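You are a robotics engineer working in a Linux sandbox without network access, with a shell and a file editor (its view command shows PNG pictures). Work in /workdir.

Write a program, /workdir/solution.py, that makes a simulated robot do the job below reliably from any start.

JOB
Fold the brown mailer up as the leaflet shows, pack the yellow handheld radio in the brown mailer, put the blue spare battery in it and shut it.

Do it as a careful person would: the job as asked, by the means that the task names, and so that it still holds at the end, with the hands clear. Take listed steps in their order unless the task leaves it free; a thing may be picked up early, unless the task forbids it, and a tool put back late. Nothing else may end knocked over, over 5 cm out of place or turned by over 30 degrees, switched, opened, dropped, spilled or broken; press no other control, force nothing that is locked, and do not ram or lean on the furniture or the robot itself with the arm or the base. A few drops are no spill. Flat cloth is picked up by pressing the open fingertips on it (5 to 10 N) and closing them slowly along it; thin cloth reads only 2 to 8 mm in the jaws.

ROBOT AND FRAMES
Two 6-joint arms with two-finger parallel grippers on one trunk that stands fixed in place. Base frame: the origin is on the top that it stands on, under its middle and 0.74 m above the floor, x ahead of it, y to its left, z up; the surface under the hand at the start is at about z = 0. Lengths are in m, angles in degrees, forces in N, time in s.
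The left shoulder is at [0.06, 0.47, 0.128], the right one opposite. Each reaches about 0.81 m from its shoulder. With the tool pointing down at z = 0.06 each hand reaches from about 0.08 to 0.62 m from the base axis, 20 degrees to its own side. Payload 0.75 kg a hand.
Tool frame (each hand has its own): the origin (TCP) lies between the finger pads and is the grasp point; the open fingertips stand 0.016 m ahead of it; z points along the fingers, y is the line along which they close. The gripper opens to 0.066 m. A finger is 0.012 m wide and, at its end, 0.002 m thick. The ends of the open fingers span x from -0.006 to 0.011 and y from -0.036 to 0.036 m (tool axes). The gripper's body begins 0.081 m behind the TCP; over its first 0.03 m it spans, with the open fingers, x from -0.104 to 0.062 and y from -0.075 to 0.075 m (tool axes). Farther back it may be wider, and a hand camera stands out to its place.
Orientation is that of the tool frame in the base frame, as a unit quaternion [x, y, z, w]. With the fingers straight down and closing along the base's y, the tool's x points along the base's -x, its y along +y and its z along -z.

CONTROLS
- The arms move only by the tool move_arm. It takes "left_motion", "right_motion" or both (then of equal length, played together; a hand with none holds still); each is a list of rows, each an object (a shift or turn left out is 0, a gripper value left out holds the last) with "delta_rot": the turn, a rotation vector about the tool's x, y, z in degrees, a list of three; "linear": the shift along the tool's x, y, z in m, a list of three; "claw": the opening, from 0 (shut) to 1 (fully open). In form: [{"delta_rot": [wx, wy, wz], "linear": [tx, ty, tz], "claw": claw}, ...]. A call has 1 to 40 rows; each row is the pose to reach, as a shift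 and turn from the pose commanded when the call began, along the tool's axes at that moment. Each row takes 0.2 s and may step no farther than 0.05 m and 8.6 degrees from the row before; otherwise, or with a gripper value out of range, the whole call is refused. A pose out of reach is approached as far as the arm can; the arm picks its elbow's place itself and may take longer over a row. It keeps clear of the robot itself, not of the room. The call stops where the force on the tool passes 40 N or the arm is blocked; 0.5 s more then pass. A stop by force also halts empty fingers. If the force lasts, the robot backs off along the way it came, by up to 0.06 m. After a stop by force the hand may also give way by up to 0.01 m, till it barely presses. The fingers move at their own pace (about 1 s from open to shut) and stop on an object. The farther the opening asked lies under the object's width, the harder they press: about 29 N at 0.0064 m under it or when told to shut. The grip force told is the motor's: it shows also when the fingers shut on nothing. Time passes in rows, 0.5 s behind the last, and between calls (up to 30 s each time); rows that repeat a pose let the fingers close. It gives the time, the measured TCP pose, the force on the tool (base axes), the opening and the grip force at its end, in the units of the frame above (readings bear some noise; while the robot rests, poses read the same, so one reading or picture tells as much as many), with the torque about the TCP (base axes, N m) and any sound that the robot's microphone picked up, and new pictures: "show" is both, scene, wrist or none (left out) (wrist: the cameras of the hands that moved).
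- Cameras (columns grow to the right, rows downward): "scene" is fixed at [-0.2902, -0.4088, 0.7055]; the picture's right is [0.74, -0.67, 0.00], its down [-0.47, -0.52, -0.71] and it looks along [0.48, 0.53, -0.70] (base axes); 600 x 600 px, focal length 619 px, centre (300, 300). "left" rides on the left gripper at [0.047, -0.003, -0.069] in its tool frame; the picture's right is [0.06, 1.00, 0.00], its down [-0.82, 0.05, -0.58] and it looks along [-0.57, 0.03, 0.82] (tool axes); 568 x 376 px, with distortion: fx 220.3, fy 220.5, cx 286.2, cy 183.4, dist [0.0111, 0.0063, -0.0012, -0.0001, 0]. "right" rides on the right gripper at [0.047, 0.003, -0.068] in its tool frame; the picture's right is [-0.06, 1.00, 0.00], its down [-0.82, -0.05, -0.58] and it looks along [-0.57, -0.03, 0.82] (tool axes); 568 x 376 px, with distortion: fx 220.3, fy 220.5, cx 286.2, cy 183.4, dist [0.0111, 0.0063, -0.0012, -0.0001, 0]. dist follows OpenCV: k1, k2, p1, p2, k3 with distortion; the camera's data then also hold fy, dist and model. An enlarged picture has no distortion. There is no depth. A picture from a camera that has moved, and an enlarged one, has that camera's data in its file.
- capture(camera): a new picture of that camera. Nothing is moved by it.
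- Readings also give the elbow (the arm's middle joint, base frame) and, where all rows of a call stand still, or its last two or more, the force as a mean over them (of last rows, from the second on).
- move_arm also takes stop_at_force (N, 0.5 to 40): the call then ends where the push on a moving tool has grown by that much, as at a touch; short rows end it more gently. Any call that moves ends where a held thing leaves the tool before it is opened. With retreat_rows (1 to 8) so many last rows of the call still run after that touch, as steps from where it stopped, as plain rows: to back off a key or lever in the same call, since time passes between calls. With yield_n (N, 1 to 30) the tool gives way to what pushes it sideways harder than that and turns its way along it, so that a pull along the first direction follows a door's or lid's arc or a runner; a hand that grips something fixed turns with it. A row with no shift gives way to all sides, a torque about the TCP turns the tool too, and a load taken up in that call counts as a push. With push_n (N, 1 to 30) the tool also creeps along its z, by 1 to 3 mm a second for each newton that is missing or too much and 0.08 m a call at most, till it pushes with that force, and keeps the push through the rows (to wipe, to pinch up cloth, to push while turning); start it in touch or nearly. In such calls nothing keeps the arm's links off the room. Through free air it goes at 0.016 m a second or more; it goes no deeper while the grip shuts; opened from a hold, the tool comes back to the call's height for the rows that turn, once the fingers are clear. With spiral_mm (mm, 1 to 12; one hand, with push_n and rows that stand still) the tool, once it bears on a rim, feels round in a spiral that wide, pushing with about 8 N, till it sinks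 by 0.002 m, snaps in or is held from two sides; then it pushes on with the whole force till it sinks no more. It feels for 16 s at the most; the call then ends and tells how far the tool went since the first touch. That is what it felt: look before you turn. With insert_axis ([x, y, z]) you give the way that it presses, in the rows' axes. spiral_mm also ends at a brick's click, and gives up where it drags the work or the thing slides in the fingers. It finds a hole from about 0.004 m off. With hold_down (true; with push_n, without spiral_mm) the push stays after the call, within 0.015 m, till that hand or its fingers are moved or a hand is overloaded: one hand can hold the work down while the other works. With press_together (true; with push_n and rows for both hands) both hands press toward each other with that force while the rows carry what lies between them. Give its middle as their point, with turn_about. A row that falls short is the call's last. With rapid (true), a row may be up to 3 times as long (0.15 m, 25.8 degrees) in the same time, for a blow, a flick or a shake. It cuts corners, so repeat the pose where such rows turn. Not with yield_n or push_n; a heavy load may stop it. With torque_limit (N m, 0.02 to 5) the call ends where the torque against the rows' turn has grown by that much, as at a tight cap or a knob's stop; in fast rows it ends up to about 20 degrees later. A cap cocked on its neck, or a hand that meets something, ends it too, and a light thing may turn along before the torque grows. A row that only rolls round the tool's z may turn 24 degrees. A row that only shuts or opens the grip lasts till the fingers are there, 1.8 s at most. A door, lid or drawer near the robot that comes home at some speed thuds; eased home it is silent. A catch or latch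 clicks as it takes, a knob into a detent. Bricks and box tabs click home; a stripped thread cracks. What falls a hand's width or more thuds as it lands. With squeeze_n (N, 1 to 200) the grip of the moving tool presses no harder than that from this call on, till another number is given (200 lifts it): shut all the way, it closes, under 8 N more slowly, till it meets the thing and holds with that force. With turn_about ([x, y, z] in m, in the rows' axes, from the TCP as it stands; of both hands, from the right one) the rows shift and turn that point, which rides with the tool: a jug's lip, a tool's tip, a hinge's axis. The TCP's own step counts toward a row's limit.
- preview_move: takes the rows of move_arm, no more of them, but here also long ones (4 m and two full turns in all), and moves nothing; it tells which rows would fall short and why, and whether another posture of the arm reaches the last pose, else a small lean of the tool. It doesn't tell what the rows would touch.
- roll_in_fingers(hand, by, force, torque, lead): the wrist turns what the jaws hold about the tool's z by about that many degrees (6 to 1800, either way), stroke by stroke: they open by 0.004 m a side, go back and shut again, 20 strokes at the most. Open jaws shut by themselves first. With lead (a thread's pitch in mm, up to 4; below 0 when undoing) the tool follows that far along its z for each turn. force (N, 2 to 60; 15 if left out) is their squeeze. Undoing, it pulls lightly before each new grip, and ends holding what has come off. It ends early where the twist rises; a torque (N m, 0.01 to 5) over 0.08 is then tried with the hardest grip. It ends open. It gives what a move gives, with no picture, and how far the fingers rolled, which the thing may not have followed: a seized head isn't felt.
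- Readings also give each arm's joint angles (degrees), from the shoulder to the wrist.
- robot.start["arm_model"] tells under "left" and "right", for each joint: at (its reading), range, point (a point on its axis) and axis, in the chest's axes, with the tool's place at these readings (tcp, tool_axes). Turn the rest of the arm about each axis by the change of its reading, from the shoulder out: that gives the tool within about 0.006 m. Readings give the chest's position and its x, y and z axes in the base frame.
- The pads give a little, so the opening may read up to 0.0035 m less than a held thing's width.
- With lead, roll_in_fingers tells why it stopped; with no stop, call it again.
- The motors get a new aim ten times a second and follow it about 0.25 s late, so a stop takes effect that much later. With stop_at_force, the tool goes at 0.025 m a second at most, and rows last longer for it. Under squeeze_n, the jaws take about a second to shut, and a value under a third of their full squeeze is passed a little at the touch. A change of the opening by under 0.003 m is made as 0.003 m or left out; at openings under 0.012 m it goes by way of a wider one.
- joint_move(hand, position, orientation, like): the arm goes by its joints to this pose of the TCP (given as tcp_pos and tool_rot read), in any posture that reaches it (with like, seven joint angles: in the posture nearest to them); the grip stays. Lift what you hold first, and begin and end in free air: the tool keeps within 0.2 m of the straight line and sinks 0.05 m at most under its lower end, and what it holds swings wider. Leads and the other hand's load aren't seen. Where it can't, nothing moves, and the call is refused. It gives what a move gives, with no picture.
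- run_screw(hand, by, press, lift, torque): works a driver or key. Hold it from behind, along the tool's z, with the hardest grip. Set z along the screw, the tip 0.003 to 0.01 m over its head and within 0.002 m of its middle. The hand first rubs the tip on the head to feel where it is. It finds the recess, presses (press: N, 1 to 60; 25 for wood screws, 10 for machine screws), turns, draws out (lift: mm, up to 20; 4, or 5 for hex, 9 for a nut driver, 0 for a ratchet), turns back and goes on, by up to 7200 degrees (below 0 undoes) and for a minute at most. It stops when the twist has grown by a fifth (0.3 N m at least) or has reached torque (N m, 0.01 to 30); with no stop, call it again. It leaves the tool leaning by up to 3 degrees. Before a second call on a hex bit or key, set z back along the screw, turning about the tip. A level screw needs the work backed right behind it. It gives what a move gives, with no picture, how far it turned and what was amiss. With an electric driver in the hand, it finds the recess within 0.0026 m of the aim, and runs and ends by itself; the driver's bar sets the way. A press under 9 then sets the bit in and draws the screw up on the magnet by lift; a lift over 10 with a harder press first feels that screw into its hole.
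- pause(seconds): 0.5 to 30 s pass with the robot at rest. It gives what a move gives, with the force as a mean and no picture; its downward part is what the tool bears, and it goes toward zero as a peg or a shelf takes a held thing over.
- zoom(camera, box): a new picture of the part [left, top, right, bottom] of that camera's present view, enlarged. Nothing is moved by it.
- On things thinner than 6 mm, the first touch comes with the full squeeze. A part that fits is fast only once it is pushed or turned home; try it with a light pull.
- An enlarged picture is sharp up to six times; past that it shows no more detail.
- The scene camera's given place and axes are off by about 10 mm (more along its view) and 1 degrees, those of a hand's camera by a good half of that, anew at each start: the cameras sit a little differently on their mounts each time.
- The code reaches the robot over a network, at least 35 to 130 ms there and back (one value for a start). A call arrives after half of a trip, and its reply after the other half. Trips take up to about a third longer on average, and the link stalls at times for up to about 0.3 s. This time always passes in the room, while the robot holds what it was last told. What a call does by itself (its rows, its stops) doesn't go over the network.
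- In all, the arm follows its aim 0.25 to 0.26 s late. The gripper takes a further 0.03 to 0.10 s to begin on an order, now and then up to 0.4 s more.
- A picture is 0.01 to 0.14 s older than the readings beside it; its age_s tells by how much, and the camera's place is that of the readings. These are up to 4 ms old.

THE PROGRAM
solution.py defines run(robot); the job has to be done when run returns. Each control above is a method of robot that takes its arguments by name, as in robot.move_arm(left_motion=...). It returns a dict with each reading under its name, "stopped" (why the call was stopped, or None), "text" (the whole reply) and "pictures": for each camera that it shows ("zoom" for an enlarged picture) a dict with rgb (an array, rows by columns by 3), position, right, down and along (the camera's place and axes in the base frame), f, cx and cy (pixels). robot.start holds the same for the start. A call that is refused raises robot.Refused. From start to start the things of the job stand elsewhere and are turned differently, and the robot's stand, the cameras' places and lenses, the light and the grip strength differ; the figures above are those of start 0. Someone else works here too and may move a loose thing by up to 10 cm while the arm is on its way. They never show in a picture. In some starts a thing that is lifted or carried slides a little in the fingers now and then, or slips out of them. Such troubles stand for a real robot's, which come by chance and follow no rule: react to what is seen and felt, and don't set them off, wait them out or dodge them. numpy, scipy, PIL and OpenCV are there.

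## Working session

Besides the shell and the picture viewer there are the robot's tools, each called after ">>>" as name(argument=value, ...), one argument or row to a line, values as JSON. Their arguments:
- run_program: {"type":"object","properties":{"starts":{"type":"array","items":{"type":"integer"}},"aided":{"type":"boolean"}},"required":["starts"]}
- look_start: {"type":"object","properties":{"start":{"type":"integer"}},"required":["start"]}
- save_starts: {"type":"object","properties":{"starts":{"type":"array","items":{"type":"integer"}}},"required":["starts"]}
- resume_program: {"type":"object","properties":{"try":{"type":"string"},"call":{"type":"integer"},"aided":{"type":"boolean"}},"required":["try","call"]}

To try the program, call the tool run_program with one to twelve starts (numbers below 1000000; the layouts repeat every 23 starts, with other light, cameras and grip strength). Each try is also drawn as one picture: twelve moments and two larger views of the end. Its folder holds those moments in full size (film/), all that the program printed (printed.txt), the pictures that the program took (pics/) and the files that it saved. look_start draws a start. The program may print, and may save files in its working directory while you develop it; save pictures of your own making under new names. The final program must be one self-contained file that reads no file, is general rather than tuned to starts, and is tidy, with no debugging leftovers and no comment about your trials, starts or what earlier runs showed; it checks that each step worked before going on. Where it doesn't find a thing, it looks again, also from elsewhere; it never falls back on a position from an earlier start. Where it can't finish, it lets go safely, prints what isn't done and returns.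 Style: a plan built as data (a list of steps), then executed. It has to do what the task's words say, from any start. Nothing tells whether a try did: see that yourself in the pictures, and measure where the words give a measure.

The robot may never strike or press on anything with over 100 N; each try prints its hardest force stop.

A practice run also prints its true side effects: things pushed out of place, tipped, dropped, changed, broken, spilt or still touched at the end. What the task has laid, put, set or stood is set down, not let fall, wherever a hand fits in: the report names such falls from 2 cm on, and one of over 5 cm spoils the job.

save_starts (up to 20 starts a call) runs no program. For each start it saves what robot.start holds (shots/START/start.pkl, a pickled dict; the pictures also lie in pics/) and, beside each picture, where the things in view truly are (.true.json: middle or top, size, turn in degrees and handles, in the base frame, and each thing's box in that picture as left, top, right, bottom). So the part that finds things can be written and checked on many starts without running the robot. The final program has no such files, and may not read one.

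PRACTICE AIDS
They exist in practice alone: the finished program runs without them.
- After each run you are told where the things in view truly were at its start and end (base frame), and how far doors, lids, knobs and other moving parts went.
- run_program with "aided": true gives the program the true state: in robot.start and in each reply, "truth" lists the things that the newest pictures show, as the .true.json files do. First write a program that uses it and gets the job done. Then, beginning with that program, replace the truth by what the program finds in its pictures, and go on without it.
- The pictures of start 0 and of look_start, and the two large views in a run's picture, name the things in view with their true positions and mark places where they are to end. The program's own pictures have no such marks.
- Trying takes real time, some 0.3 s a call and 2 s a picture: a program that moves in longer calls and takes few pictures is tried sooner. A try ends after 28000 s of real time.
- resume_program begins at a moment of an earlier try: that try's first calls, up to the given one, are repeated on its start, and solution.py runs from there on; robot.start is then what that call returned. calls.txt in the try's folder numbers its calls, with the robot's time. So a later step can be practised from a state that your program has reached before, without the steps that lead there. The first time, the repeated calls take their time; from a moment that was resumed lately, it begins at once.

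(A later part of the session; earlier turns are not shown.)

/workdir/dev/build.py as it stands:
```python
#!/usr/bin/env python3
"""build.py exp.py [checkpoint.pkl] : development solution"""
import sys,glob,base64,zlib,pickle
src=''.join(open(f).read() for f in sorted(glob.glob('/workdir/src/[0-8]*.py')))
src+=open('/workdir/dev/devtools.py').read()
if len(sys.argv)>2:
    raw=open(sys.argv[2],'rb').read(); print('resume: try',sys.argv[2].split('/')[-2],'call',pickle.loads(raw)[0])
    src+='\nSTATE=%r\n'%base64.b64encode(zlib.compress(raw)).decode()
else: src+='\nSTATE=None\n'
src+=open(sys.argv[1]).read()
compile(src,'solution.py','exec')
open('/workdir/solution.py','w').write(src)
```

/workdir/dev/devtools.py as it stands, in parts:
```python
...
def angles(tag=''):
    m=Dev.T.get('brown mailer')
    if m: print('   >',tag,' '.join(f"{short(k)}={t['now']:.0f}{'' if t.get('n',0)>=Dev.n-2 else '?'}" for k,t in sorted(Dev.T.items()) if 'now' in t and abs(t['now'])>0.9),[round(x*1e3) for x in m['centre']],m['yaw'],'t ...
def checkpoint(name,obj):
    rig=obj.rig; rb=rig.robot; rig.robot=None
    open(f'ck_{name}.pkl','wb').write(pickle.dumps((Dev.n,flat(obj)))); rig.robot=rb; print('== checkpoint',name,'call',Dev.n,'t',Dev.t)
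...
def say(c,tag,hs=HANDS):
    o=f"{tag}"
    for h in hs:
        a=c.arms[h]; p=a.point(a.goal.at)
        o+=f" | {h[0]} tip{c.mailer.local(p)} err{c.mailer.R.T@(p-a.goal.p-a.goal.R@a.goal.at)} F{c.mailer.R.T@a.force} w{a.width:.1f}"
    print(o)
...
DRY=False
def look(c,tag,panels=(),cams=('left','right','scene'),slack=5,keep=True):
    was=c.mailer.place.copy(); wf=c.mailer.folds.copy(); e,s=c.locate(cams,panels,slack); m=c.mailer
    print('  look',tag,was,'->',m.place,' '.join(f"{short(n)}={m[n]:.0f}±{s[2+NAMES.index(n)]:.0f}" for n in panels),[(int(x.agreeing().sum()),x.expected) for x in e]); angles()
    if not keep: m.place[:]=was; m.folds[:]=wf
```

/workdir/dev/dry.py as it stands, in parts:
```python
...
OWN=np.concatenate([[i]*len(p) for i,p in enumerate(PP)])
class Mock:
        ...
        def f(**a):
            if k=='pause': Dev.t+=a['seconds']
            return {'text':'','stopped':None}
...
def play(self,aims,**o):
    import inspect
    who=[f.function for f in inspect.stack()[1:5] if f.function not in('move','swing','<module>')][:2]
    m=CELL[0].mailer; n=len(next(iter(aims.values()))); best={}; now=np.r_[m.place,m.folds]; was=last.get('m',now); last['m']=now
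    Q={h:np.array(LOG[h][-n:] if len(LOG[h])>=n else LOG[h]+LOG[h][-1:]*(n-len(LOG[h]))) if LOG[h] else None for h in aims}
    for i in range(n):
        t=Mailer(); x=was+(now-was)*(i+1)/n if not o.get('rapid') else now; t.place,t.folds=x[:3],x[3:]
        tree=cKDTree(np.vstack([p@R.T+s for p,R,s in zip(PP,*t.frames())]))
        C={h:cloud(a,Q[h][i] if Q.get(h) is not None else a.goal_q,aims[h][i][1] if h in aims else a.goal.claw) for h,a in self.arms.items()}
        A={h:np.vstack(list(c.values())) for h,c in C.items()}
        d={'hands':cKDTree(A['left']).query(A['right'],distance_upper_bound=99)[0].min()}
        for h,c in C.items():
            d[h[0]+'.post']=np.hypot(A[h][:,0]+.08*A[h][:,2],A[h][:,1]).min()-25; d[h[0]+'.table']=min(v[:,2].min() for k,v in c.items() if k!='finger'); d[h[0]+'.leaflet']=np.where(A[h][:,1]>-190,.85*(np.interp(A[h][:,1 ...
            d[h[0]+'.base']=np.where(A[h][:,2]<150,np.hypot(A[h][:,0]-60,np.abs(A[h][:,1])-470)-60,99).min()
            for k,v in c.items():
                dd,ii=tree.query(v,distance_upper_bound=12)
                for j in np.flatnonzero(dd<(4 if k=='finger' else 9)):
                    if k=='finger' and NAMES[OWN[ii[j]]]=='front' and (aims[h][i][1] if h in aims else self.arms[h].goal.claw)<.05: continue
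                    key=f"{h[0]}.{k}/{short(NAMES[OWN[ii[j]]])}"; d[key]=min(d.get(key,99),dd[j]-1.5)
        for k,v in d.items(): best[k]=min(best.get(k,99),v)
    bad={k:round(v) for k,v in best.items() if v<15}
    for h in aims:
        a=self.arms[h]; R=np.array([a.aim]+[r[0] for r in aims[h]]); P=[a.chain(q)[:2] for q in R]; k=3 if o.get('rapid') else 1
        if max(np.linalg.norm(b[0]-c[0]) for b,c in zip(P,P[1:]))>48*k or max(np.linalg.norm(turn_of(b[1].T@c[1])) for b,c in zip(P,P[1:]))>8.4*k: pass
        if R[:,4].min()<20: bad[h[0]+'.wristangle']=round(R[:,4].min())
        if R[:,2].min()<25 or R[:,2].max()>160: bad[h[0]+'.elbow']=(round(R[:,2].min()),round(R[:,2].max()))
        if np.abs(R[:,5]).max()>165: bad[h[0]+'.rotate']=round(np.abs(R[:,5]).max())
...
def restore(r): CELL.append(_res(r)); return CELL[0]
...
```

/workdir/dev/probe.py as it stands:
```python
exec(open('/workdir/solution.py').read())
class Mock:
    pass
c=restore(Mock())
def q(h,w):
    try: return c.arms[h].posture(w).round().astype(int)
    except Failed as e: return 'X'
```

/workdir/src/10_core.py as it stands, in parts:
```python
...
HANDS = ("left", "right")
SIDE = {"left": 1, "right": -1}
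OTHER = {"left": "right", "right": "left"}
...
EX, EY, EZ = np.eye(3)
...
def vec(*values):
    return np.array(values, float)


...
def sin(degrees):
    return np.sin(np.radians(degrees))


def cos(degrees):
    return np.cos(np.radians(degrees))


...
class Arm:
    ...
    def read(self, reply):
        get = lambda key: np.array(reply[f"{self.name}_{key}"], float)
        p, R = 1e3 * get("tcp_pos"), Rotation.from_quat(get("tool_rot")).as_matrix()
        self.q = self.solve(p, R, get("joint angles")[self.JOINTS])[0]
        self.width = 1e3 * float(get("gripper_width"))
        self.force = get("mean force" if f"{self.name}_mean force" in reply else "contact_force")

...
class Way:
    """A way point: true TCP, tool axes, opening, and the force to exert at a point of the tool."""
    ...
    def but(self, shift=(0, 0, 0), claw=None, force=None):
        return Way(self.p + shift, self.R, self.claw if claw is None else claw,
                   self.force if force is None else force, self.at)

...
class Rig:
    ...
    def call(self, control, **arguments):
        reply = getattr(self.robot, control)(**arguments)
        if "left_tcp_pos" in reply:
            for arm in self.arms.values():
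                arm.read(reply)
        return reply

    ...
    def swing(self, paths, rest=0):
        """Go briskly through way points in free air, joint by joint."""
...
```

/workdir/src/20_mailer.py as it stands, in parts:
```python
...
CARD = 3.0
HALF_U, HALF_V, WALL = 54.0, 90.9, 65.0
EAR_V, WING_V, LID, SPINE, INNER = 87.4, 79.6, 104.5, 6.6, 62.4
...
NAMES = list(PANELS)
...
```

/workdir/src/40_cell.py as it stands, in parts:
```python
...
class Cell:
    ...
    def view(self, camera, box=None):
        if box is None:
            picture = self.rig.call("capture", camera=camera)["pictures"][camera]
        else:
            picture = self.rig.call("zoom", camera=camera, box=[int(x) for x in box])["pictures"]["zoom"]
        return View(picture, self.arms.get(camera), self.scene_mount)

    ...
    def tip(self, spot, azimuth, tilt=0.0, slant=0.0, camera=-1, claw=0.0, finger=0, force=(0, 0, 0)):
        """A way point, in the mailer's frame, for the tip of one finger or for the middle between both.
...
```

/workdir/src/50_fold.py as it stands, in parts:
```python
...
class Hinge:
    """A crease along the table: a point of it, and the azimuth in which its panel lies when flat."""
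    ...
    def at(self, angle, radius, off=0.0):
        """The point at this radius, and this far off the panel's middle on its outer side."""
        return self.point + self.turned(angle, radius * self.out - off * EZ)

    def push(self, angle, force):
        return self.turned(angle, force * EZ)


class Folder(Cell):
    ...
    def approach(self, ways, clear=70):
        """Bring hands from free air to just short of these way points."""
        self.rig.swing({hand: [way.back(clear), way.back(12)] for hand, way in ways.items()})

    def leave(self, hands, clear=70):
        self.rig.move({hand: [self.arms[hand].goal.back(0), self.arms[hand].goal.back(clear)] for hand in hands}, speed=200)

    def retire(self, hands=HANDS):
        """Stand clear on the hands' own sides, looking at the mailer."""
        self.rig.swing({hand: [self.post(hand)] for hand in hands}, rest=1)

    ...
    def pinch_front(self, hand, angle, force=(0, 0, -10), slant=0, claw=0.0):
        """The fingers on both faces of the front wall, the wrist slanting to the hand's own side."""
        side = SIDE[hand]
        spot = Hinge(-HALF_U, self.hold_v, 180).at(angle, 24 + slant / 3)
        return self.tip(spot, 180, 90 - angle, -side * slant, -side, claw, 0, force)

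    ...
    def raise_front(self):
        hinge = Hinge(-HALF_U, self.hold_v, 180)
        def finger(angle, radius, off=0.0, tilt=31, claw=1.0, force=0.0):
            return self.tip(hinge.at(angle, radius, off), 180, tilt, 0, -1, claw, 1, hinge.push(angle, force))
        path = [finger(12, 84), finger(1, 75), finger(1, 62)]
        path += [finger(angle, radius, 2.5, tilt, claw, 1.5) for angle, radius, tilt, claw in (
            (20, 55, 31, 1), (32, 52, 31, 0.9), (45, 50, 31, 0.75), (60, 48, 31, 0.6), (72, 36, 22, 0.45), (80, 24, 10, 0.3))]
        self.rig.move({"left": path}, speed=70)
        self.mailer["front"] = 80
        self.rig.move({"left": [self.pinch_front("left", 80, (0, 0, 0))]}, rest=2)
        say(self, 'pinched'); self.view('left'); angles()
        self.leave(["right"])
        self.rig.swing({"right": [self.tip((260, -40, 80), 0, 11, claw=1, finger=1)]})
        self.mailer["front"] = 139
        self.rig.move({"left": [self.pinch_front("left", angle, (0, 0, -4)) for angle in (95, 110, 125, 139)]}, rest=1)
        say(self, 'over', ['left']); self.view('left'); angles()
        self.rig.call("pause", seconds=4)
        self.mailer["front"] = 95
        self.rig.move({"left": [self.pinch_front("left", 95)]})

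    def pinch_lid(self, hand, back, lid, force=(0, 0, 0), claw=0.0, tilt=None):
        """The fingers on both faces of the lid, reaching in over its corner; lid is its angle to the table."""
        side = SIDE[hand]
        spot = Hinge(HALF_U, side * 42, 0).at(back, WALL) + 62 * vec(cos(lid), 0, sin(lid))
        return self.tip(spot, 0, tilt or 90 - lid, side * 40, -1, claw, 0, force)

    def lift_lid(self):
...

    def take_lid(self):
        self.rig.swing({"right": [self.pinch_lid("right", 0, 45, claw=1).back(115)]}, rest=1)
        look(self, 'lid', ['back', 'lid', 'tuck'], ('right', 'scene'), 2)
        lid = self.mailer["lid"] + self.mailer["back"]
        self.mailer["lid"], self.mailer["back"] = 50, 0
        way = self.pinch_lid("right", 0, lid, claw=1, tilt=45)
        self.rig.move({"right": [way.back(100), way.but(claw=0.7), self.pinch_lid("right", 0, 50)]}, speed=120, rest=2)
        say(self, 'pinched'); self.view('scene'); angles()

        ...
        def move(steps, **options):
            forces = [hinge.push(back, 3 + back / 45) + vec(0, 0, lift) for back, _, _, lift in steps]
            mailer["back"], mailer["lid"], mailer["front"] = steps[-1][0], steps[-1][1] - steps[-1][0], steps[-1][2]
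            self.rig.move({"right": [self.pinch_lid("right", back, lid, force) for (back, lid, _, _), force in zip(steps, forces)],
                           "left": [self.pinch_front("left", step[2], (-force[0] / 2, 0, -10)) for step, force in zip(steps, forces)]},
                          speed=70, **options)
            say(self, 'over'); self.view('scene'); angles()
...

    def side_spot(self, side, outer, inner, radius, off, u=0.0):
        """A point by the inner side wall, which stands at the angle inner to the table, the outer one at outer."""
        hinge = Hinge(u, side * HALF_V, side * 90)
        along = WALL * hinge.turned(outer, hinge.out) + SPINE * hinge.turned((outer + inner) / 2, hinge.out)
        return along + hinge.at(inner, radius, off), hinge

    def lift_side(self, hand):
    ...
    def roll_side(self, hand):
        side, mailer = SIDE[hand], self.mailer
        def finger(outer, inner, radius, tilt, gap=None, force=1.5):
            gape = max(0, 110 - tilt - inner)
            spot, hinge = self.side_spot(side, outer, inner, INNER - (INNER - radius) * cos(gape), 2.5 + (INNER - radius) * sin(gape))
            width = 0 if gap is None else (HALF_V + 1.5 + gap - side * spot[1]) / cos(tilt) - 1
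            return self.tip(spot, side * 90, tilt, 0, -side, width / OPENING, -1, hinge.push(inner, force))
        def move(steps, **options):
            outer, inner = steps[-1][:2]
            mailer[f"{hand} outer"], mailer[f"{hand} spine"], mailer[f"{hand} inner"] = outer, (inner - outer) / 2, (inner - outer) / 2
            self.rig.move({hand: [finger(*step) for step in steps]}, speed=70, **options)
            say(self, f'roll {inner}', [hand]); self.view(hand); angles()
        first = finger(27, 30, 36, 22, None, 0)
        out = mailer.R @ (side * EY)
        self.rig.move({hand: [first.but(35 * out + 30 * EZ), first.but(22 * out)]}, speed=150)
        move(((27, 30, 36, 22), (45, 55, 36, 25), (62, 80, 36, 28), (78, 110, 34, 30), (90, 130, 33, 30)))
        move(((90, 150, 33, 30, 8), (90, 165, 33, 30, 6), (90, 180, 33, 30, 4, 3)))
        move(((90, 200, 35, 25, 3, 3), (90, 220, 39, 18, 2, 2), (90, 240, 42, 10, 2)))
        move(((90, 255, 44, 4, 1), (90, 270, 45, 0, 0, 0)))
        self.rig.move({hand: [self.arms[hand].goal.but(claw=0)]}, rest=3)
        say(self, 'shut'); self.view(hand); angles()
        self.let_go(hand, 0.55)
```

>>> resume_program(
  try="027_start14",
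  call=92,
  aided=true,
)

```text
start 14: the program ran to its end; ended at 210 s after 36 calls; force stops 0; side effects: parcel front is still touched; picture: runs/028_start14/film.png
truly, at the start (base frame, m): brown mailer middle [0.156, 0.147, 0.002], turned -92.0 degrees; yellow handheld radio middle [0.136, -0.223, 0.021], turned -86.0 degrees; brown mailer inside top [0.16, 0.147, 0.003], turned -92.0 degrees; blue spare battery middle [0.035, -0.221, 0.019], turned -93.0 degrees; brown mailer lid middle [0.327, 0.141, 0.002], turned to -0.0 degrees (shut 90.0, open 0.0); brown mailer back wall middle [0.242, 0.144, 0.002], turned to -0.0 degrees (shut 90.0, open 0.0); brown mailer left lid wing middle [0.331, 0.244, 0.002], turned to 0.0 degrees (shut 90.0, open 0.0); brown mailer left back ear middle [0.245, 0.255, 0.002], turned to 0.0 degrees (shut 90.0, open 0.0); brown mailer tuck flap middle [0.408, 0.138, 0.002], turned to -0.0 degrees (shut 90.0, open 0.0); brown mailer right lid wing middle [0.323, 0.037, 0.002], turned to 0.0 degrees (shut 90.0, open 0.0); brown mailer right back ear middle [0.237, 0.033, 0.002], turned to 0.0 degrees (shut 90.0, open 0.0); brown mailer left outer wall middle [0.161, 0.271, 0.002], turned to -0.0 degrees (shut 90.0, open 0.0); brown mailer left wall top middle [0.162, 0.307, 0.002], turned to 0.0 degrees (shut 90.0, open 0.0); brown mailer right inner wall middle [0.148, -0.047, 0.002], turned to 0.0 degrees (shut 90.0, open 0.0); mailer leaflet middle [0.565, -0.026, 0.133], turned -82.0 degrees; brown mailer right outer wall middle [0.151, 0.024, 0.002], turned to -0.0 degrees (shut 90.0, open 0.0)
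truly, at the end (base frame, m): brown mailer middle [0.217, 0.143, 0.002], turned -90.0 degrees; yellow handheld radio middle [0.136, -0.223, 0.021], turned -86.0 degrees; brown mailer inside top [0.221, 0.143, 0.003], turned -90.0 degrees; blue spare battery middle [0.035, -0.221, 0.019], turned -93.0 degrees; brown mailer front wall middle [0.164, 0.143, 0.034], turned to 90.6 degrees (shut 90.0, open 0.0); brown mailer left outer wall middle [0.217, 0.267, 0.002], turned to 0.5 degrees (shut 90.0, open 0.0); brown mailer left wall top middle [0.217, 0.302, 0.002], turned to 0.0 degrees (shut 90.0, open 0.0); brown mailer back wall middle [0.285, 0.143, 0.031], turned to 65.8 degrees (shut 90.0, open 0.0); brown mailer left back ear middle [0.288, 0.254, 0.028], turned to -12.7 degrees (shut 90.0, open 0.0); brown mailer right front ear middle [0.188, 0.056, 0.032], turned to 90.6 degrees (shut 90.0, open 0.0); brown mailer left inner wall middle [0.217, 0.338, 0.002], turned to -0.0 degrees (shut 90.0, open 0.0); brown mailer right lid wing middle [0.341, 0.04, 0.092], turned to -1.2 degrees (shut 90.0, open 0.0); brown mailer right back ear middle [0.275, 0.034, 0.034], turned to 25.1 degrees (shut 90.0, open 0.0); brown mailer right wall top middle [0.218, -0.016, 0.005], turned to 3.8 degrees (shut 90.0, open 0.0); brown mailer right inner wall middle [0.218, -0.051, 0.008], turned to -1.5 degrees (shut 90.0, open 0.0); brown mailer right outer wall middle [0.218, 0.02, 0.003], turned to 2.7 degrees (shut 90.0, open 0.0)
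truly, parts that move: brown mailer lid turns from 90 (shut) to 0 (open) degrees: -0 at the start, -69.3 to 84.6 on the way, -28.9 at the end; brown mailer back wall turns from 90 (shut) to 0 (open) degrees: -0 at the start, -0 to 150.5 on the way, 65.8 at the end; brown mailer left lid wing turns from 90 (shut) to 0 (open) degrees: 0 at the start, 0 to 0.2 on the way, 0.2 at the end; brown mailer left back ear turns from 90 (shut) to 0 (open) degrees: 0 at the start, -35.5 to 0.3 on the way, -12.7 at the end; brown mailer tuck flap turns from 90 (shut) to 0 (open) degrees: -0 at the start, -1.5 to 8.5 on the way, -0.9 at the end; brown mailer right lid wing turns from 90 (shut) to 0 (open) degrees: 0 at the start, -1.5 to 0.4 on the way, -1.2 at the end; brown mailer right back ear turns from 90 (shut) to 0 (open) degrees: 0 at the start, -35.5 to 48.4 on the way, 25.1 at the end; brown mailer left outer wall turns from 90 (shut) to 0 (open) degrees: -0 at the start, -0 to 2.4 on the way, 0.5 at the end
80.2  27. ] err[ 47.3 -23.5   3. ] F[  2.7 -19.2   4.8] w0.0
   >  back=98 front=92 Lbe=-15 Louter=2 lid=-24? Rbe=47 Rfe=-1 Rinner=1 Router=-5 Rtop=4 [229, 157, 4] -79.0 tilt 1
   >  back=83 front=92 Lbe=-15 lid=-24? Rbe=25 Rfe=-1 Rinner=1 Rwing=-1 Rtop=1 [213, 144, 2] -90.0 tilt 0
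right front ear | l tip[-55.6  50.7  28.8] err[-1.6  0.7 -3.3] F[-3.   2.3  7.1] w2.0 | r tip[-29.2 -61.3  26. ] err[-3.2  0.8  2. ] F[-0.9 -5.7  0.8] w0.0
   >  back=82 front=91 Lbe=-15 lid=-24? Rbe=25 Rfe=158 Rinner=1 Rwing=-1 Rtop=1 [218, 145, 2] -89.0 tilt 0
edge | l tip[-55.4  50.9  28.8] err[-1.4  0.9 -3.4] F[-1.   2.8  6.5] w2.0 | r tip[  -2.9 -224.6    0.5] err[-2.9  1.3 -0.2] F[ 0.7 -7.7  1. ] w65.9
lifted | r tip[  -2.8 -218.4   35.9] err[-2.8  2.5 -1.8] F[ 1.4 -2.8 -2.8] w65.9
   >  back=78 front=91 Lbe=-15 lid=-24? Rbe=25 Rfe=92 Rinner=8 Rwing=-1 Router=8 Rtop=9 [217, 144, 2] -89.0 tilt 0
up | l tip[-55.3  50.8  28.7] err[-1.3  0.8 -3.4] F[-1.6  4.7  7.1] w2.0 | r tip[  -1.8 -122.4  122.4] err[-1.8 -0.7 -5.3] F[-2.3 -7.6 -2.2] w65.5
   >  back=66 front=91 Lbe=-13 lid=-24? Rbe=25 Rfe=92 Rinner=8 Rwing=-1 Router=3 Rtop=4 [217, 144, 2] -89.0 tilt 0
   >  back=66 front=91 Lbe=-13 lid=-24? Rbe=25 Rfe=92 Rinner=-2 Rwing=-1 Router=3 Rtop=4 [217, 144, 2] -89.0 tilt 0
== checkpoint lift call 113 t 190.4
roll 130 | r tip[ -4.  -69.6  98.8] err[-4.  -0.2 -0.7] F[-2.1 -6.9 -0.4] w0.0
   >  back=66 front=91 Lbe=-13 lid=-29 Rbe=25 Rfe=92 Rinner=-2 Rwing=-1 Router=3 Rtop=4 [217, 144, 2] -90.0 tilt 0
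roll 180 | r tip[ -2.7 -55.   68.8] err[-2.7 -1.7 -4.8] F[-0.8  0.2  1.2] w48.0
   >  back=66 front=91 Lbe=-13 lid=-29 Rbe=25 Rfe=92 Rinner=-2 Rwing=-1 Router=3 Rtop=4 [217, 143, 2] -90.0 tilt 0
roll 240 | r tip[  0.9 -62.3  32.6] err[ 0.9 -0.9 -0.5] F[-1.9 -8.3  0.1] w32.8
   >  back=66 front=91 Lbe=-13 lid=-29? Rbe=25 Rfe=92 Rinner=-2 Rwing=-1 Router=3 Rtop=4 [217, 143, 2] -90.0 tilt 0
roll 270 | r tip[ -0.2 -81.2  23.6] err[-0.2  0.6  2.1] F[-2.2 -7.7  0. ] w10.1
   >  back=66 front=91 Lbe=-13 lid=-29? Rbe=25 Rfe=92 Rinner=-2 Rwing=-1 Router=3 Rtop=4 [217, 143, 2] -90.0 tilt 0
shut | l tip[-54.9  50.5  28.6] err[-0.9  0.5 -3.6] F[-0.9  2.1  5.2] w2.0 | r tip[ -0.1 -80.8  23.5] err[-0.1  1.   2. ] F[-1.5 -5.7  0.3] w0.0
   >  back=66 front=91 Lbe=-13 lid=-29? Rbe=25 Rfe=90 Rinner=-2 Rwing=-1 Router=3 Rtop=4 [217, 143, 2] -90.0 tilt 0
   >  back=66 front=91 Lbe=-13 lid=-29? Rbe=25 Rfe=91 Rinner=-2 Rwing=-1 Router=3 Rtop=4 [217, 143, 2] -90.0 tilt 0
== checkpoint side1 call 128 t 209.7
```

```bash
cd /workdir && python3 - <<'E'
p='src/50_fold.py'; s=open(p).read()
def swap(a,b,new):
    global s
    s=s[:s.index(a)]+new+s[s.index(b):]
swap("    def take_lid(","    def side_spot(",'''    def press_floor(self):
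        way = self.tip((38, 40, CARD + 0.5), 180, 14, force=(0, 0, -16))
        self.rig.move({"left": [way.back(85).but(claw=0.1), way.back(8), way.back(0), way]}, speed=130)

    def take_lid(self, hand, least=0):
        """Pinch the lid over its corner."""
        mailer = self.mailer
        self.rig.swing({hand: [self.pinch_lid(hand, mailer["back"], max(45, mailer["back"] + mailer["lid"]), claw=1).back(115)]}, rest=1)
        look(self, 'lid', ['back', 'lid', 'tuck'], (hand, 'scene'), 2)
        back, lid = mailer["back"], mailer["lid"] + mailer["back"]
        way = self.pinch_lid(hand, back, lid, claw=1, tilt=min(45, 90 - lid))
        mailer["lid"] = max(lid, 50) - back
        self.rig.move({hand: [way.back(100), way.but(claw=0.7), self.pinch_lid(hand, back, max(lid, 50))]}, speed=120, rest=2)
        say(self, 'pinched', [hand]); angles()

    def steer_back(self, hand, steps, front=None, **options):
        """Move the back wall by the pinched lid through steps of wall angle, lid angle, push on the wall, and weight."""
        hinge, mailer = Hinge(HALF_U, 0, 0), self.mailer
        forces = [hinge.push(back, push) - weight * hinge.turned(back, EX) for back, _, push, weight in steps]
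        paths = {hand: [self.pinch_lid(hand, back, lid, force) for (back, lid, _, _), force in zip(steps, forces)]}
        if front:
            mailer["front"] = front
            paths[OTHER[hand]] = [self.pinch_front(OTHER[hand], front, (-force[0] / 2, 0, -10), 20) for force in forces]
        mailer["back"], mailer["lid"] = steps[-1][0], steps[-1][1] - steps[-1][0]
        self.rig.move(paths, speed=70, **options)
        say(self, 'steered'); self.view('scene'); angles()

    def break_back(self):
        self.steer_back("right", ((12, 52, 6, -2), (35, 56, 6, -2), (58, 60, 6, -1), (80, 62, 6, 0)), rest=1)
        self.steer_back("right", ((62, 60, 2, 0), (48, 56, 0, 2)))
        self.leave(["left"], 90)

    def raise_back(self):
        self.steer_back("right", ((65, 62, 3, 2), (85, 68, 6, 2), (105, 74, 7, 2), (122, 77, 7, 2), (138, 78, 7, 2)), 78, rest=1)
        self.rig.call("pause", seconds=5)
        self.steer_back("right", ((120, 72, 4, 2), (100, 62, 2, 4), (80, 52, 0, 10)), 85)

    def slide(self, hands, goal):
        """Slide the mailer to a place with the hands that hold it."""
        mailer, paths = self.mailer, {hand: [] for hand in hands}
        begin, origin, turned = mailer.place.copy(), mailer.at(0, 0, 0), mailer.R
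        for share, bearing in ((0, 0), (0.25, 0), (0.5, 0), (0.75, 0), (1, 0), (1, 1)):
            mailer.place[:] = begin + share * (goal - begin)
            turn = mailer.R @ turned.T
            for hand in hands:
                way = self.arms[hand].goal
                paths[hand].append(Way(mailer.at(0, 0, 0) + turn @ (way.p - origin), turn @ way.R, way.claw,
                                       bearing * turn @ way.force, way.at))
        self.rig.move(paths, speed=90)

    def let_go(self, hand, claw=0.35, clear=75):
        way = self.arms[hand].goal.back(0)
        self.rig.move({hand: [way, way.but(claw=claw), way.but(claw=claw), way.back(clear).but(claw=claw)]}, speed=150)

    def take_front(self, hand):
        """Pinch the front wall from above and hold it nearly upright."""
        self.hold_v, angle = 50 * SIDE[hand], self.mailer["front"]
        way = self.pinch_front(hand, angle, (0, 0, 0), 20, 0.45)
        self.rig.swing({hand: [way.back(100), way.back(55)]})
        self.mailer["front"] = 87
        self.rig.move({hand: [way, way.but(claw=0), way.but(claw=0), self.pinch_front(hand, 87, slant=20)]}, rest=1)
        say(self, 'front', [hand])

    def fold_ear(self, hand, wall):
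        """Sweep the front or back ear on this hand's side in, well past square."""
        side, end, name = SIDE[hand], 1 if wall == "back" else -1, f"{hand} {wall} ear"
        hinge = Hinge(end * HALF_U, side * EAR_V, 90 - 90 * end)
        inward = hinge.push(self.mailer[wall], 1)
        def finger(angle, force=0.0, spare=0):
            way, normal = side * cos(angle) * EY + sin(angle) * inward, side * sin(angle) * EY - cos(angle) * inward
            slant = np.interp(angle, (45, 110), (0, 14 if end > 0 else 0))
            off = np.interp(angle, (0, 90, 160), (13, 4, 15 - slant / 2)) + spare
            spot = hinge.at(self.mailer[wall], 22) + 39 * way + off * normal
            return self.tip(spot, side * 90, 30, side * slant, -side, force=-force * normal)
        self.approach({hand: finger(0, spare=10)})
        self.mailer[name] = 160
        self.rig.move({hand: [finger(0, spare=10)] + [finger(angle, 2) for angle in np.linspace(8, 160, 8)]}, speed=70, rest=1)
        say(self, name); self.view(hand); angles()
        self.rig.call("pause", seconds=4)
        self.mailer[name] = 92
        self.rig.move({hand: [finger(angle) for angle in (135, 110, 80)] + [finger(80).back(80)]}, speed=120)

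''')
s=s.replace('''(95, 110, 125, 139)]}, rest=1)''','''(95, 110, 125, 139, 145)]}, rest=1)''')
s=s.replace('''        self.let_go(hand, 0.55)\n''','')
open(p,'w').write(s)
E
cat > dev/e12.py <<'E'
def run(robot):
    c=restore(robot)
    c.mailer['front']=145; c.rig.move({'left':[c.pinch_front('left',a,(0,0,-5)) for a in (130,145)]},rest=1); c.rig.call('pause',seconds=5)
    c.mailer['front']=118; c.rig.move({'left':[c.pinch_front('left',118)]})
    c.lift_lid(); c.slide(['left'],vec(165,180,-15)); c.mailer['front']=84; c.rig.move({'left':[c.pinch_front('left',84)]}); c.let_go('left')
    c.press_floor(); c.take_lid('right'); checkpoint('lid',c); c.break_back(); c.take_front('left'); c.raise_back()
    c.slide(HANDS,vec(215,138,0)); checkpoint('back',c)
    c.let_go('left'); c.fold_ear('left','back'); checkpoint('ear1',c)
    c.take_front('left'); c.mailer['back'],c.mailer['lid']=73,-22; c.let_go('right',.4,110); c.fold_ear('right','front')
    c.take_front('right'); c.let_go('left'); c.fold_ear('left','front'); checkpoint('ear3',c)
    c.take_lid('left'); c.steer_back('left',((82,52,1,10),)); c.let_go('right'); c.fold_ear('right','back')
    c.steer_back('left',((91,60,2,10),)); checkpoint('ear4',c)
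    if DRY: c.lift_side('right'); c.roll_side('right')
E
python3 dev/build.py dev/e12.py runs/020_start14/ck_front.pkl; python3 dev/dry.py
```

```text
resume: try 020_start14 call 53
  2s run 6 {hands: 10, l.table: 9, l.rail/back: 7}
  22s let_go run 8 {l.finger/front: 2}
  30s take_lid run 13 {r.mount/tuck: 6, r.cam/Rwing: 7, r.finger/lid: -1, r.finger/Rwing: -1, r.finger/tuck: -1}
  32s steer_back break_back 11 {r.mount/tuck: 5, r.cam/Rwing: 6, r.finger/lid: -1, r.finger/Rwing: -1, r.finger/tuck: -1, l.rail/lid: 3}
  34s steer_back break_back 4 {r.mount/tuck: 6, r.cam/Rwing: 7, r.finger/lid: -1, r.finger/Rwing: -1, r.finger/tuck: -1}
  35s leave break_back 4 {r.mount/tuck: 6, r.cam/Rwing: 7, r.finger/lid: -1, r.finger/Rwing: -1, r.finger/tuck: -1}
  37s take_front run 4 {r.mount/tuck: 6, r.cam/Rwing: 7, r.finger/lid: -1, r.finger/Rwing: -1, r.finger/tuck: -1}
  39s take_front run 9 {r.mount/tuck: 6, r.cam/Rwing: 7, r.finger/lid: -1, r.finger/Rwing: -1, r.finger/tuck: -1, l.finger/front: 2}
  42s steer_back raise_back 13 {r.mount/tuck: 2, r.finger/lid: -1, r.finger/Rwing: -1, r.cam/Rwing: 3, r.finger/tuck: -1}
  49s steer_back raise_back 8 {r.mount/tuck: 6, r.finger/lid: -1, r.finger/Rwing: -1, r.finger/tuck: -1, r.cam/Rwing: 7}
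  51s slide run 6 {r.mount/tuck: 2, r.cam/Rwing: 4, r.finger/lid: -1, l.finger/Lfe: 2, r.finger/Rwing: -1, r.finger/tuck: -1}
  53s let_go run 8 {r.mount/tuck: 6, r.cam/Rwing: 7, r.finger/lid: -1, r.finger/Rwing: -1, r.finger/tuck: -1, l.finger/front: 2}Traceback (most recent call last):
  File "/workdir/dev/dry.py", line 65, in <module>
    run(Mock()); print('time',round(Dev.t))
    ~~~^^^^^^^^
  File "<string>", line 985, in run
  File "<string>", line 875, in fold_ear
  File "<string>", line 698, in approach
  File "<string>", line 250, in swing
  File "<string>", line 160, in posture
Failed: the left hand cannot reach [295. 307.  94.]
```

```bash
cd /workdir && python3 - <<'E'
p='dev/dry.py'; s=open(p).read()
s=s.replace("""                    key=f"{h[0]}""","""                    if h in HELD and NAMES[OWN[ii[j]]] in HELD[h]: continue
                    key=f"{h[0]}""")
s=s.replace("Dev.t=0\n","""Dev.t=0; HELD={}
def wrap(name,f):
    g=getattr(Folder,name)
    def w(self,*a,**k): return f(lambda:g(self,*a,**k),*a)
    w.__name__=name; setattr(Folder,name,w)
def _t(go,h,*a): HELD[h]=('lid','tuck',h+' wing'); go()
def _f(go,h,*a): HELD[h]=('front',); go()
def _l(go,h,*a): go(); HELD.pop(h,None)
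wrap('take_lid',_t); wrap('take_front',_f); wrap('let_go',_l)
""")
s=s.replace("not in('move','swing','<module>')","not in('move','swing','<module>','<lambda>','w','_t','_f','_l')")
open(p,'w').write(s)
E
cat > tmp/p.py <<'E'
exec(open('/workdir/dev/probe.py').read())
for place in ((215,138,0),(215,120,0),(235,125,0),(215,130,15),(215,130,-15)):
  c.mailer.place[:]=place
  for tilt,slant in ((22,0),(30,0),(30,14)):
    print(place,tilt,slant,*[q('left',c.tip((u,v,z),90,tilt,slant,-1)) for u,v,z in ((80,165,85),(80,126,24),(25,60,24),(-75,126,24))])
E
python3 tmp/p.py
```

```text
(215, 138, 0) 22 0 [  21  -13  133   22   54 -175] [  29   -2  136   27   39 -176] [  48   -3  137   24   32 -157] [  59  -25  158   19   30 -142]
(215, 138, 0) 30 0 X X X [  52  -28  163   39   27 -166]
(215, 138, 0) 30 14 X X [  54   -8  148   32    9 -159] [ 76 -32 167 -28  14 -82]
(215, 120, 0) 22 0 [  25  -12  132   21   52 -172] [  33   -1  134   27   38 -173] [  50    0  134   23   32 -153] [  62  -22  155   18   28 -138]
(215, 120, 0) 30 0 X X [  47   -2  139   43   28 -175] [  57  -24  160   39   23 -162]
(215, 120, 0) 30 14 X X [  57   -6  145   24    8 -149] [ 78 -27 164 -36  12 -72]
(235, 125, 0) 22 0 [  22   -9  129   21   53 -174] [  30    2  131   26   40 -175] [  47    1  132   24   33 -157] [  55  -20  154   21   30 -147]
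(235, 125, 0) 30 0 X X X [  49  -22  159   42   27 -172]
(235, 125, 0) 30 14 X X [  52   -4  144   34   10 -163] [  68  -27  164  -15   10 -100]
(215, 130, 15) 22 0 [  27  -26  144   18   48 -153] [  35  -11  146   24   30 -155] [  55   -6  140   14   25 -127] [ 81 -22 155  -8  24 -83]
(215, 130, 15) 30 0 [  20  -28  148   30   46 -168] X [  53   -8  146   36   17 -150] [ 82 -25 161 -15  14 -76]
(215, 130, 15) 30 14 [  34  -37  155   12   31 -141] [  43  -17  157   19    8 -143] [ 67  -9 149 -50  11 -54] [102 -20 159 -58  30 -17]
(215, 130, -15) 22 0 X X [  45    4  129   26   40 -174] X
(215, 130, -15) 30 0 X X X X
(215, 130, -15) 30 14 X X X X
```

```bash
cd /workdir && python3 - <<'E'
p='src/50_fold.py'; s=open(p).read()
s=s.replace('''            slant = np.interp(angle, (45, 110), (0, 14 if end > 0 else 0))
            off = np.interp(angle, (0, 90, 160), (13, 4, 15 - slant / 2)) + spare
            spot = hinge.at(self.mailer[wall], 22) + 39 * way + off * normal
            return self.tip(spot, side * 90, 30, side * slant, -side, force=-force * normal)
''','''            off = np.interp(angle, (0, 90, 160), (12, 6, 15)) + spare
            spot = hinge.at(self.mailer[wall], 22) + np.interp(angle, (0, 60), (42, 39)) * way + off * normal
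            yaw = 90 if end > 0 else 0
            return self.tip(spot, side * (90 + yaw), 24 * cos(yaw), -side * 24 * sin(yaw), -side, force=-force * normal)
''')
s=s.replace("(100, 62, 2, 4), (80, 52, 0, 10)), 85)","(100, 58, 2, 4), (78, 42, 0, 10)), 85)")
open(p,'w').write(s)
E
sed -i "s/((82,52,1,10),)/((80,42,1,10),)/" dev/e12.py; python3 dev/build.py dev/e12.py runs/020_start14/ck_front.pkl; python3 dev/dry.py -v | tail -42
```

```text
resume: try 020_start14 call 53
  35s leave break_back 4 {} l[ 73 -14 131 -18  55 -28]
  37s take_front 4 {} l[ 66 -36 150   7  47 -49]
  39s take_front 9 {} l[ 66 -22 153  15  33 -57]
  42s steer_back raise_back 13 {} r[75 27 82 20 31  0] l[ 76 -26 157  -4  25 -34]
  50s steer_back raise_back 9 {} r[ 54  36  76  71  54 -32] l[ 68 -23 154  12  31 -53]
  51s slide run 6 {l.finger/Lfe: 2} l[ 70 -11 144   2  27 -28] r[ 46  55  40  63  82 -27]
  54s let_go 8 {} l[ 69 -26 140   0  45 -27]
  56s approach fold_ear 7 {l.finger/Lwing: 2} l[ 26  -4 137  30  40 -91]
  59s fold_ear run 15 {l.finger/Lwing: 2, l.rail/Lwing: 4, l.finger/Lbe: 1} l[ 46  -2 136  27  32 -71]
  65s fold_ear run 7 {} l[ 33 -23 138  21  53 -72]
  67s take_front 5 {} l[ 69 -22 141   1  40 -27]
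  69s take_front 9 {} l[ 68 -11 143   7  28 -34]
  72s let_go 9 {r.leaflet: 11} r[ 37  54  32  63  94 -24]
  75s approach fold_ear 12 {} r[  77   17  107   12   33 -102]
  78s fold_ear run 15 {r.finger/Rfe: 0} r[  73   32   83   13   42 -106]
  84s fold_ear run 7 {} r[  69   14   97   15   46 -110]
  87s take_front 9 {hands: 11} r[78 26 80  5 53 -6]
  89s take_front 9 {hands: 1} r[78 33 79  5 48 -6]
  91s let_go 8 {hands: 1} l[ 66 -25 139   4  46 -31]
  94s approach fold_ear 10 {} l[  56  -30  159   21   33 -145]
  97s fold_ear run 15 {l.finger/Lfe: 0} l[  57   -8  144   25   27 -149]
  103s fold_ear run 7 {} l[  40  -30  144   20   51 -155]
  108s take_lid 21 {} l[ 11  18  90  43  99 110]
  111s take_lid 13 {} l[ 23  17 105  48  81 106]
  112s steer_back run 2 {} l[ 22  22 102  50  87 110]
  115s let_go 8 {r.finger/Rfe: 2} r[78 23 80  5 55 -6]
  116s approach fold_ear 6 {r.finger/Rwing: 2} r[ 57  26  92  22  42 -38]
  120s fold_ear run 15 {r.finger/Rwing: 1, r.rail/Rwing: 3, r.finger/Rbe: 0} r[ 67  35  77  16  46 -23]
  126s fold_ear run 7 {} r[ 64  16  93  17  49 -26]
  127s steer_back run 3 {} l[ 26   8 114  47  73 103]
  130s approach crack 9 {} r[  66   17  106   10   46 -112]
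  131s crack lift_side 5 {} r[  66   20  105   10   45 -111] l[ 26   8 114  47  73 103]
  133s crack lift_side 5 {} r[  66   17  101    9   52 -110]
  135s lift_side run 9 {} r[  71   30   62    7   77 -103]
  137s lift_side run 5 {} r[  66    9   97    9   63 -110]
  139s roll_side run 9 {} r[  61    7  120   22   34 -126]
  143s roll_side run 15 {} r[  69   23   85   18   44 -112]
  145s roll_side run 7 {} r[  69   25   90   20   37 -115]
  146s roll_side run 4 {r.cam/Rwing: 6} r[  71   37   70    7   63 -104]
  148s roll_side run 4 {r.cam/Rwing: 5, r.cam/lid: 5, r.finger/Router: 0, r.finger/Rinner: 0, r.finger/Rspine: 2} r[  72   43   59    4   77 -102]
  149s roll_side run 4 {r.cam/lid: 5, r.cam/Rwing: 5, r.finger/Rfe: 1, r.finger/Router: 2, r.finger/Rbe: 0, r.finger/Rinner: 2, r.finger/Rspine: 2} r[  72   43   59    4   77 -102]
time 149
```

```bash
cd /workdir && sed -i "s/(78, 42, 0, 10)), 85)/(78, 43, 0, 10)), 85)/" src/50_fold.py && cat > dev/e12.py <<'E'
def run(robot):
    c=restore(robot)
    c.mailer['front']=145; c.rig.move({'left':[c.pinch_front('left',a,(0,0,-5)) for a in (130,145)]},rest=1); c.rig.call('pause',seconds=5)
    c.mailer['front']=118; c.rig.move({'left':[c.pinch_front('left',118)]})
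    c.lift_lid(); c.slide(['left'],vec(165,180,-15)); c.mailer['front']=84; c.rig.move({'left':[c.pinch_front('left',84)]}); c.let_go('left')
    c.press_floor(); c.take_lid('right'); checkpoint('lid',c); c.break_back(); c.take_front('left'); c.raise_back()
    c.slide(HANDS,vec(202,138,0)); checkpoint('back',c)
    c.let_go('left'); c.fold_ear('left','back'); checkpoint('ear1',c)
    c.take_front('left'); c.steer_back('right',((76,52,0,0),)); c.let_go('right',.4,100); c.fold_ear('right','front')
    c.let_go('left'); c.retire(['left']); c.take_front('right'); c.fold_ear('left','front'); checkpoint('ear3',c)
    c.take_lid('left'); c.steer_back('left',((80,43,1,10),)); c.let_go('right'); c.fold_ear('right','back')
    c.steer_back('left',((91,52,2,10),)); checkpoint('ear4',c)
    if DRY: c.lift_side('right'); c.roll_side('right')
E
python3 dev/build.py dev/e12.py runs/020_start14/ck_front.pkl; python3 dev/dry.py
```

```text
resume: try 020_start14 call 53
  2s run 6 {hands: 10, l.table: 9, l.rail/back: 7}
  22s let_go 8 {l.finger/front: 2}
  32s steer_back break_back 11 {l.rail/lid: 3}
  51s slide run 6 {l.finger/Lfe: 1}
  55s approach fold_ear 7 {l.finger/Lwing: 2}
  59s fold_ear run 15 {l.finger/Lwing: 1, l.rail/Lwing: 4, l.finger/Lbe: 1}
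  75s approach fold_ear 11 {r.post: 9}
  79s fold_ear run 15 {r.post: 7, r.finger/Rfe: 0}
  96s approach fold_ear 9 {l.elbow: (126, 160)}
  99s fold_ear run 15 {l.finger/Lfe: 0, l.elbow: (144, 161)}
  116s let_go 8 {r.finger/Rfe: 2}
  118s approach fold_ear 6 {r.finger/Rwing: 2}
  122s fold_ear run 15 {r.finger/Rwing: 1, r.rail/Rwing: 2, r.finger/Rbe: 0}
  149s roll_side run 4 {r.finger/Router: 0, r.finger/Rinner: 0, r.finger/Rspine: 2}
  150s roll_side run 4 {r.finger/Rfe: 1, r.finger/Router: 2, r.finger/Rbe: 0, r.finger/Rinner: 2, r.finger/Rspine: 2}
time 150
```

>>> resume_program(
  try="020_start14",
  call=53,
  aided=true,
)

```text
start 14: the program crashed; ended at 177 s after 44 calls; force stops 1, the hardest at 40 N; side effects: none; picture: runs/029_start14/film.png
truly, at the start (base frame, m): brown mailer middle [0.156, 0.147, 0.002], turned -92.0 degrees; yellow handheld radio middle [0.136, -0.223, 0.021], turned -86.0 degrees; brown mailer inside top [0.16, 0.147, 0.003], turned -92.0 degrees; blue spare battery middle [0.035, -0.221, 0.019], turned -93.0 degrees; brown mailer lid middle [0.327, 0.141, 0.002], turned to -0.0 degrees (shut 90.0, open 0.0); brown mailer back wall middle [0.242, 0.144, 0.002], turned to -0.0 degrees (shut 90.0, open 0.0); brown mailer left lid wing middle [0.331, 0.244, 0.002], turned to 0.0 degrees (shut 90.0, open 0.0); brown mailer left back ear middle [0.245, 0.255, 0.002], turned to 0.0 degrees (shut 90.0, open 0.0); brown mailer tuck flap middle [0.408, 0.138, 0.002], turned to -0.0 degrees (shut 90.0, open 0.0); brown mailer right lid wing middle [0.323, 0.037, 0.002], turned to 0.0 degrees (shut 90.0, open 0.0); brown mailer right back ear middle [0.237, 0.033, 0.002], turned to 0.0 degrees (shut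 90.0, open 0.0); brown mailer left outer wall middle [0.161, 0.271, 0.002], turned to -0.0 degrees (shut 90.0, open 0.0); brown mailer left wall top middle [0.162, 0.307, 0.002], turned to 0.0 degrees (shut 90.0, open 0.0); brown mailer right inner wall middle [0.148, -0.047, 0.002], turned to 0.0 degrees (shut 90.0, open 0.0); mailer leaflet middle [0.565, -0.026, 0.133], turned -82.0 degrees; brown mailer right outer wall middle [0.151, 0.024, 0.002], turned to -0.0 degrees (shut 90.0, open 0.0)
truly, at the end (base frame, m): brown mailer middle [0.182, 0.13, 0.002], turned -83.0 degrees; yellow handheld radio middle [0.136, -0.223, 0.021], turned -86.0 degrees; blue spare battery middle [0.035, -0.221, 0.019], turned -93.0 degrees; brown mailer right front ear middle [0.135, 0.012, 0.032], turned to -1.4 degrees (shut 90.0, open 0.0); brown mailer left front ear middle [0.108, 0.233, 0.032], turned to -0.9 degrees (shut 90.0, open 0.0); brown mailer left outer wall middle [0.167, 0.253, 0.002], turned to -0.2 degrees (shut 90.0, open 0.0); brown mailer left back ear middle [0.222, 0.236, 0.039], turned to 57.4 degrees (shut 90.0, open 0.0); brown mailer front wall middle [0.122, 0.123, 0.033], turned to 77.0 degrees (shut 90.0, open 0.0); brown mailer left wall top middle [0.163, 0.288, 0.002], turned to 0.9 degrees (shut 90.0, open 0.0); brown mailer right outer wall middle [0.197, 0.007, 0.002], turned to 0.6 degrees (shut 90.0, open 0.0); brown mailer right wall top middle [0.202, -0.028, 0.002], turned to 0.0 degrees (shut 90.0, open 0.0); brown mailer right inner wall middle [0.206, -0.063, 0.003], turned to -0.1 degrees (shut 90.0, open 0.0); brown mailer left inner wall middle [0.159, 0.323, 0.002], turned to 0.6 degrees (shut 90.0, open 0.0); brown mailer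 back wall middle [0.252, 0.138, 0.03], turned to 60.6 degrees (shut 90.0, open 0.0); brown mailer right back ear middle [0.265, 0.028, 0.028], turned to -1.0 degrees (shut 90.0, open 0.0); brown mailer left lid wing middle [0.289, 0.247, 0.098], turned to 0.1 degrees (shut 90.0, open 0.0)
truly, parts that move: brown mailer lid turns from 90 (shut) to 0 (open) degrees: -0 at the start, -58.2 to 84.5 on the way, -10.5 at the end; brown mailer back wall turns from 90 (shut) to 0 (open) degrees: -0 at the start, -0 to 138.6 on the way, 60.6 at the end; brown mailer left lid wing turns from 90 (shut) to 0 (open) degrees: 0 at the start, 0 to 0.2 on the way, 0.1 at the end; brown mailer left back ear turns from 90 (shut) to 0 (open) degrees: 0 at the start, -5.7 to 101.4 on the way, 57.4 at the end; brown mailer tuck flap turns from 90 (shut) to 0 (open) degrees: -0 at the start, -0 to 8.5 on the way, 1.1 at the end; brown mailer right lid wing turns from 90 (shut) to 0 (open) degrees: 0 at the start, 0 to 0.9 on the way, 0.9 at the end; brown mailer right back ear turns from 90 (shut) to 0 (open) degrees: 0 at the start, -5.7 to 0.2 on the way, -1 at the end; brown mailer left outer wall turns from 90 (shut) to 0 (open) degrees: -0 at the start, -0.2 to 2.7 on the way, -0.2 at the end
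 tilt 0
steered | l tip[-58.   51.4  29.7] err[-1.3  1.4 -2.3] F[-6.2  7.  14.5] w2.0 | r tip[113.7 -43.5 103.4] err[ 0.8 -1.5 -4. ] F[ 1.1 -5.5  9.7] w2.3
   >  back=74 front=86 Lbe=-1 Lfe=-1? lid=-34 Rbe=-1 Rfe=-1 tuck=1 [165, 183, 2] -106.0 tilt 0
== checkpoint back call 85 t 149.1
left back ear | l tip[33.3 63.2 25.6] err[ 1.5  7.4 -3.1] F[-4.5 12.6  1.8] w0.0 | r tip[120.3 -50.3  90.2] err[  7.4  -8.3 -17.2] F[ 2.9 -5.4  3.4] w2.7
   >  back=65 front=84 Lbe=101 Lfe=-1? Louter=3 lid=5 Rfe=-1? tuck=1 [174, 104, 39] -81.0 tilt 31
== checkpoint ear1 call 91 t 164.6
front | l tip[-58.6  58.7  22.6] err[-3.   8.7 -9.5] F[-1.9  2.8 -0.9] w0.0
steered | l tip[-58.6  58.5  22.8] err[-3.   8.5 -9.4] F[-2.5  2.7 -0.5] w0.0 | r tip[104.9 -39.6 112.2] err[-3.   2.4 -1.2] F[ 6.8  8.5 -0.3] w2.0
   >  back=54 front=82 Lbe=57 Louter=3 Ltop=1 lid=-3 Rfe=-1? tuck=1 [176, 120, 11] -84.0 tilt 4
   !! 97 ['stopped in row 11 (right hand): the force on the tool passed its limit at 40 N (the readings are from after the stop); the commanded pose is now the measured one']
Traceback (most recent call last):
  File "solution.py", line 986, in run
    c.take_front('left'); c.steer_back('right',((76,52,0,0),)); c.let_go('right',.4,100); c.fold_ear('right','front')
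                                                                                          ~~~~~~~~~~^^^^^^^^^^^^^^^^^
  File "solution.py", line 875, in fold_ear
    self.approach({hand: finger(0, spare=10)})
    ~~~~~~~~~~~~~^^^^^^^^^^^^^^^^^^^^^^^^^^^^^
  File "solution.py", line 698, in approach
    self.rig.swing({hand: [way.back(clear), way.back(12)] for hand, way in ways.items()})
    ~~~~~~~~~~~~~~^^^^^^^^^^^^^^^^^^^^^^^^^^^^^^^^^^^^^^^^^^^^^^^^^^^^^^^^^^^^^^^^^^^^^^^
  File "solution.py", line 258, in swing
    self.play({hand: rows + rows[-1:] * (count - len(rows)) for hand, rows in aims.items()}, rapid=True)
    ~~~~~~~~~^^^^^^^^^^^^^^^^^^^^^^^^^^^^^^^^^^^^^^^^^^^^^^^^^^^^^^^^^^^^^^^^^^^^^^^^^^^^^^^^^^^^^^^^^^^
  File "solution.py", line 290, in play
    raise Failed(f"a move was stopped: {stopped}")
<run_path>.Failed: a move was stopped: stopped in row 11 (right hand): the force on the tool passed its limit at 40 N (the readings are from after the stop); the commanded pose is now the measured one
```

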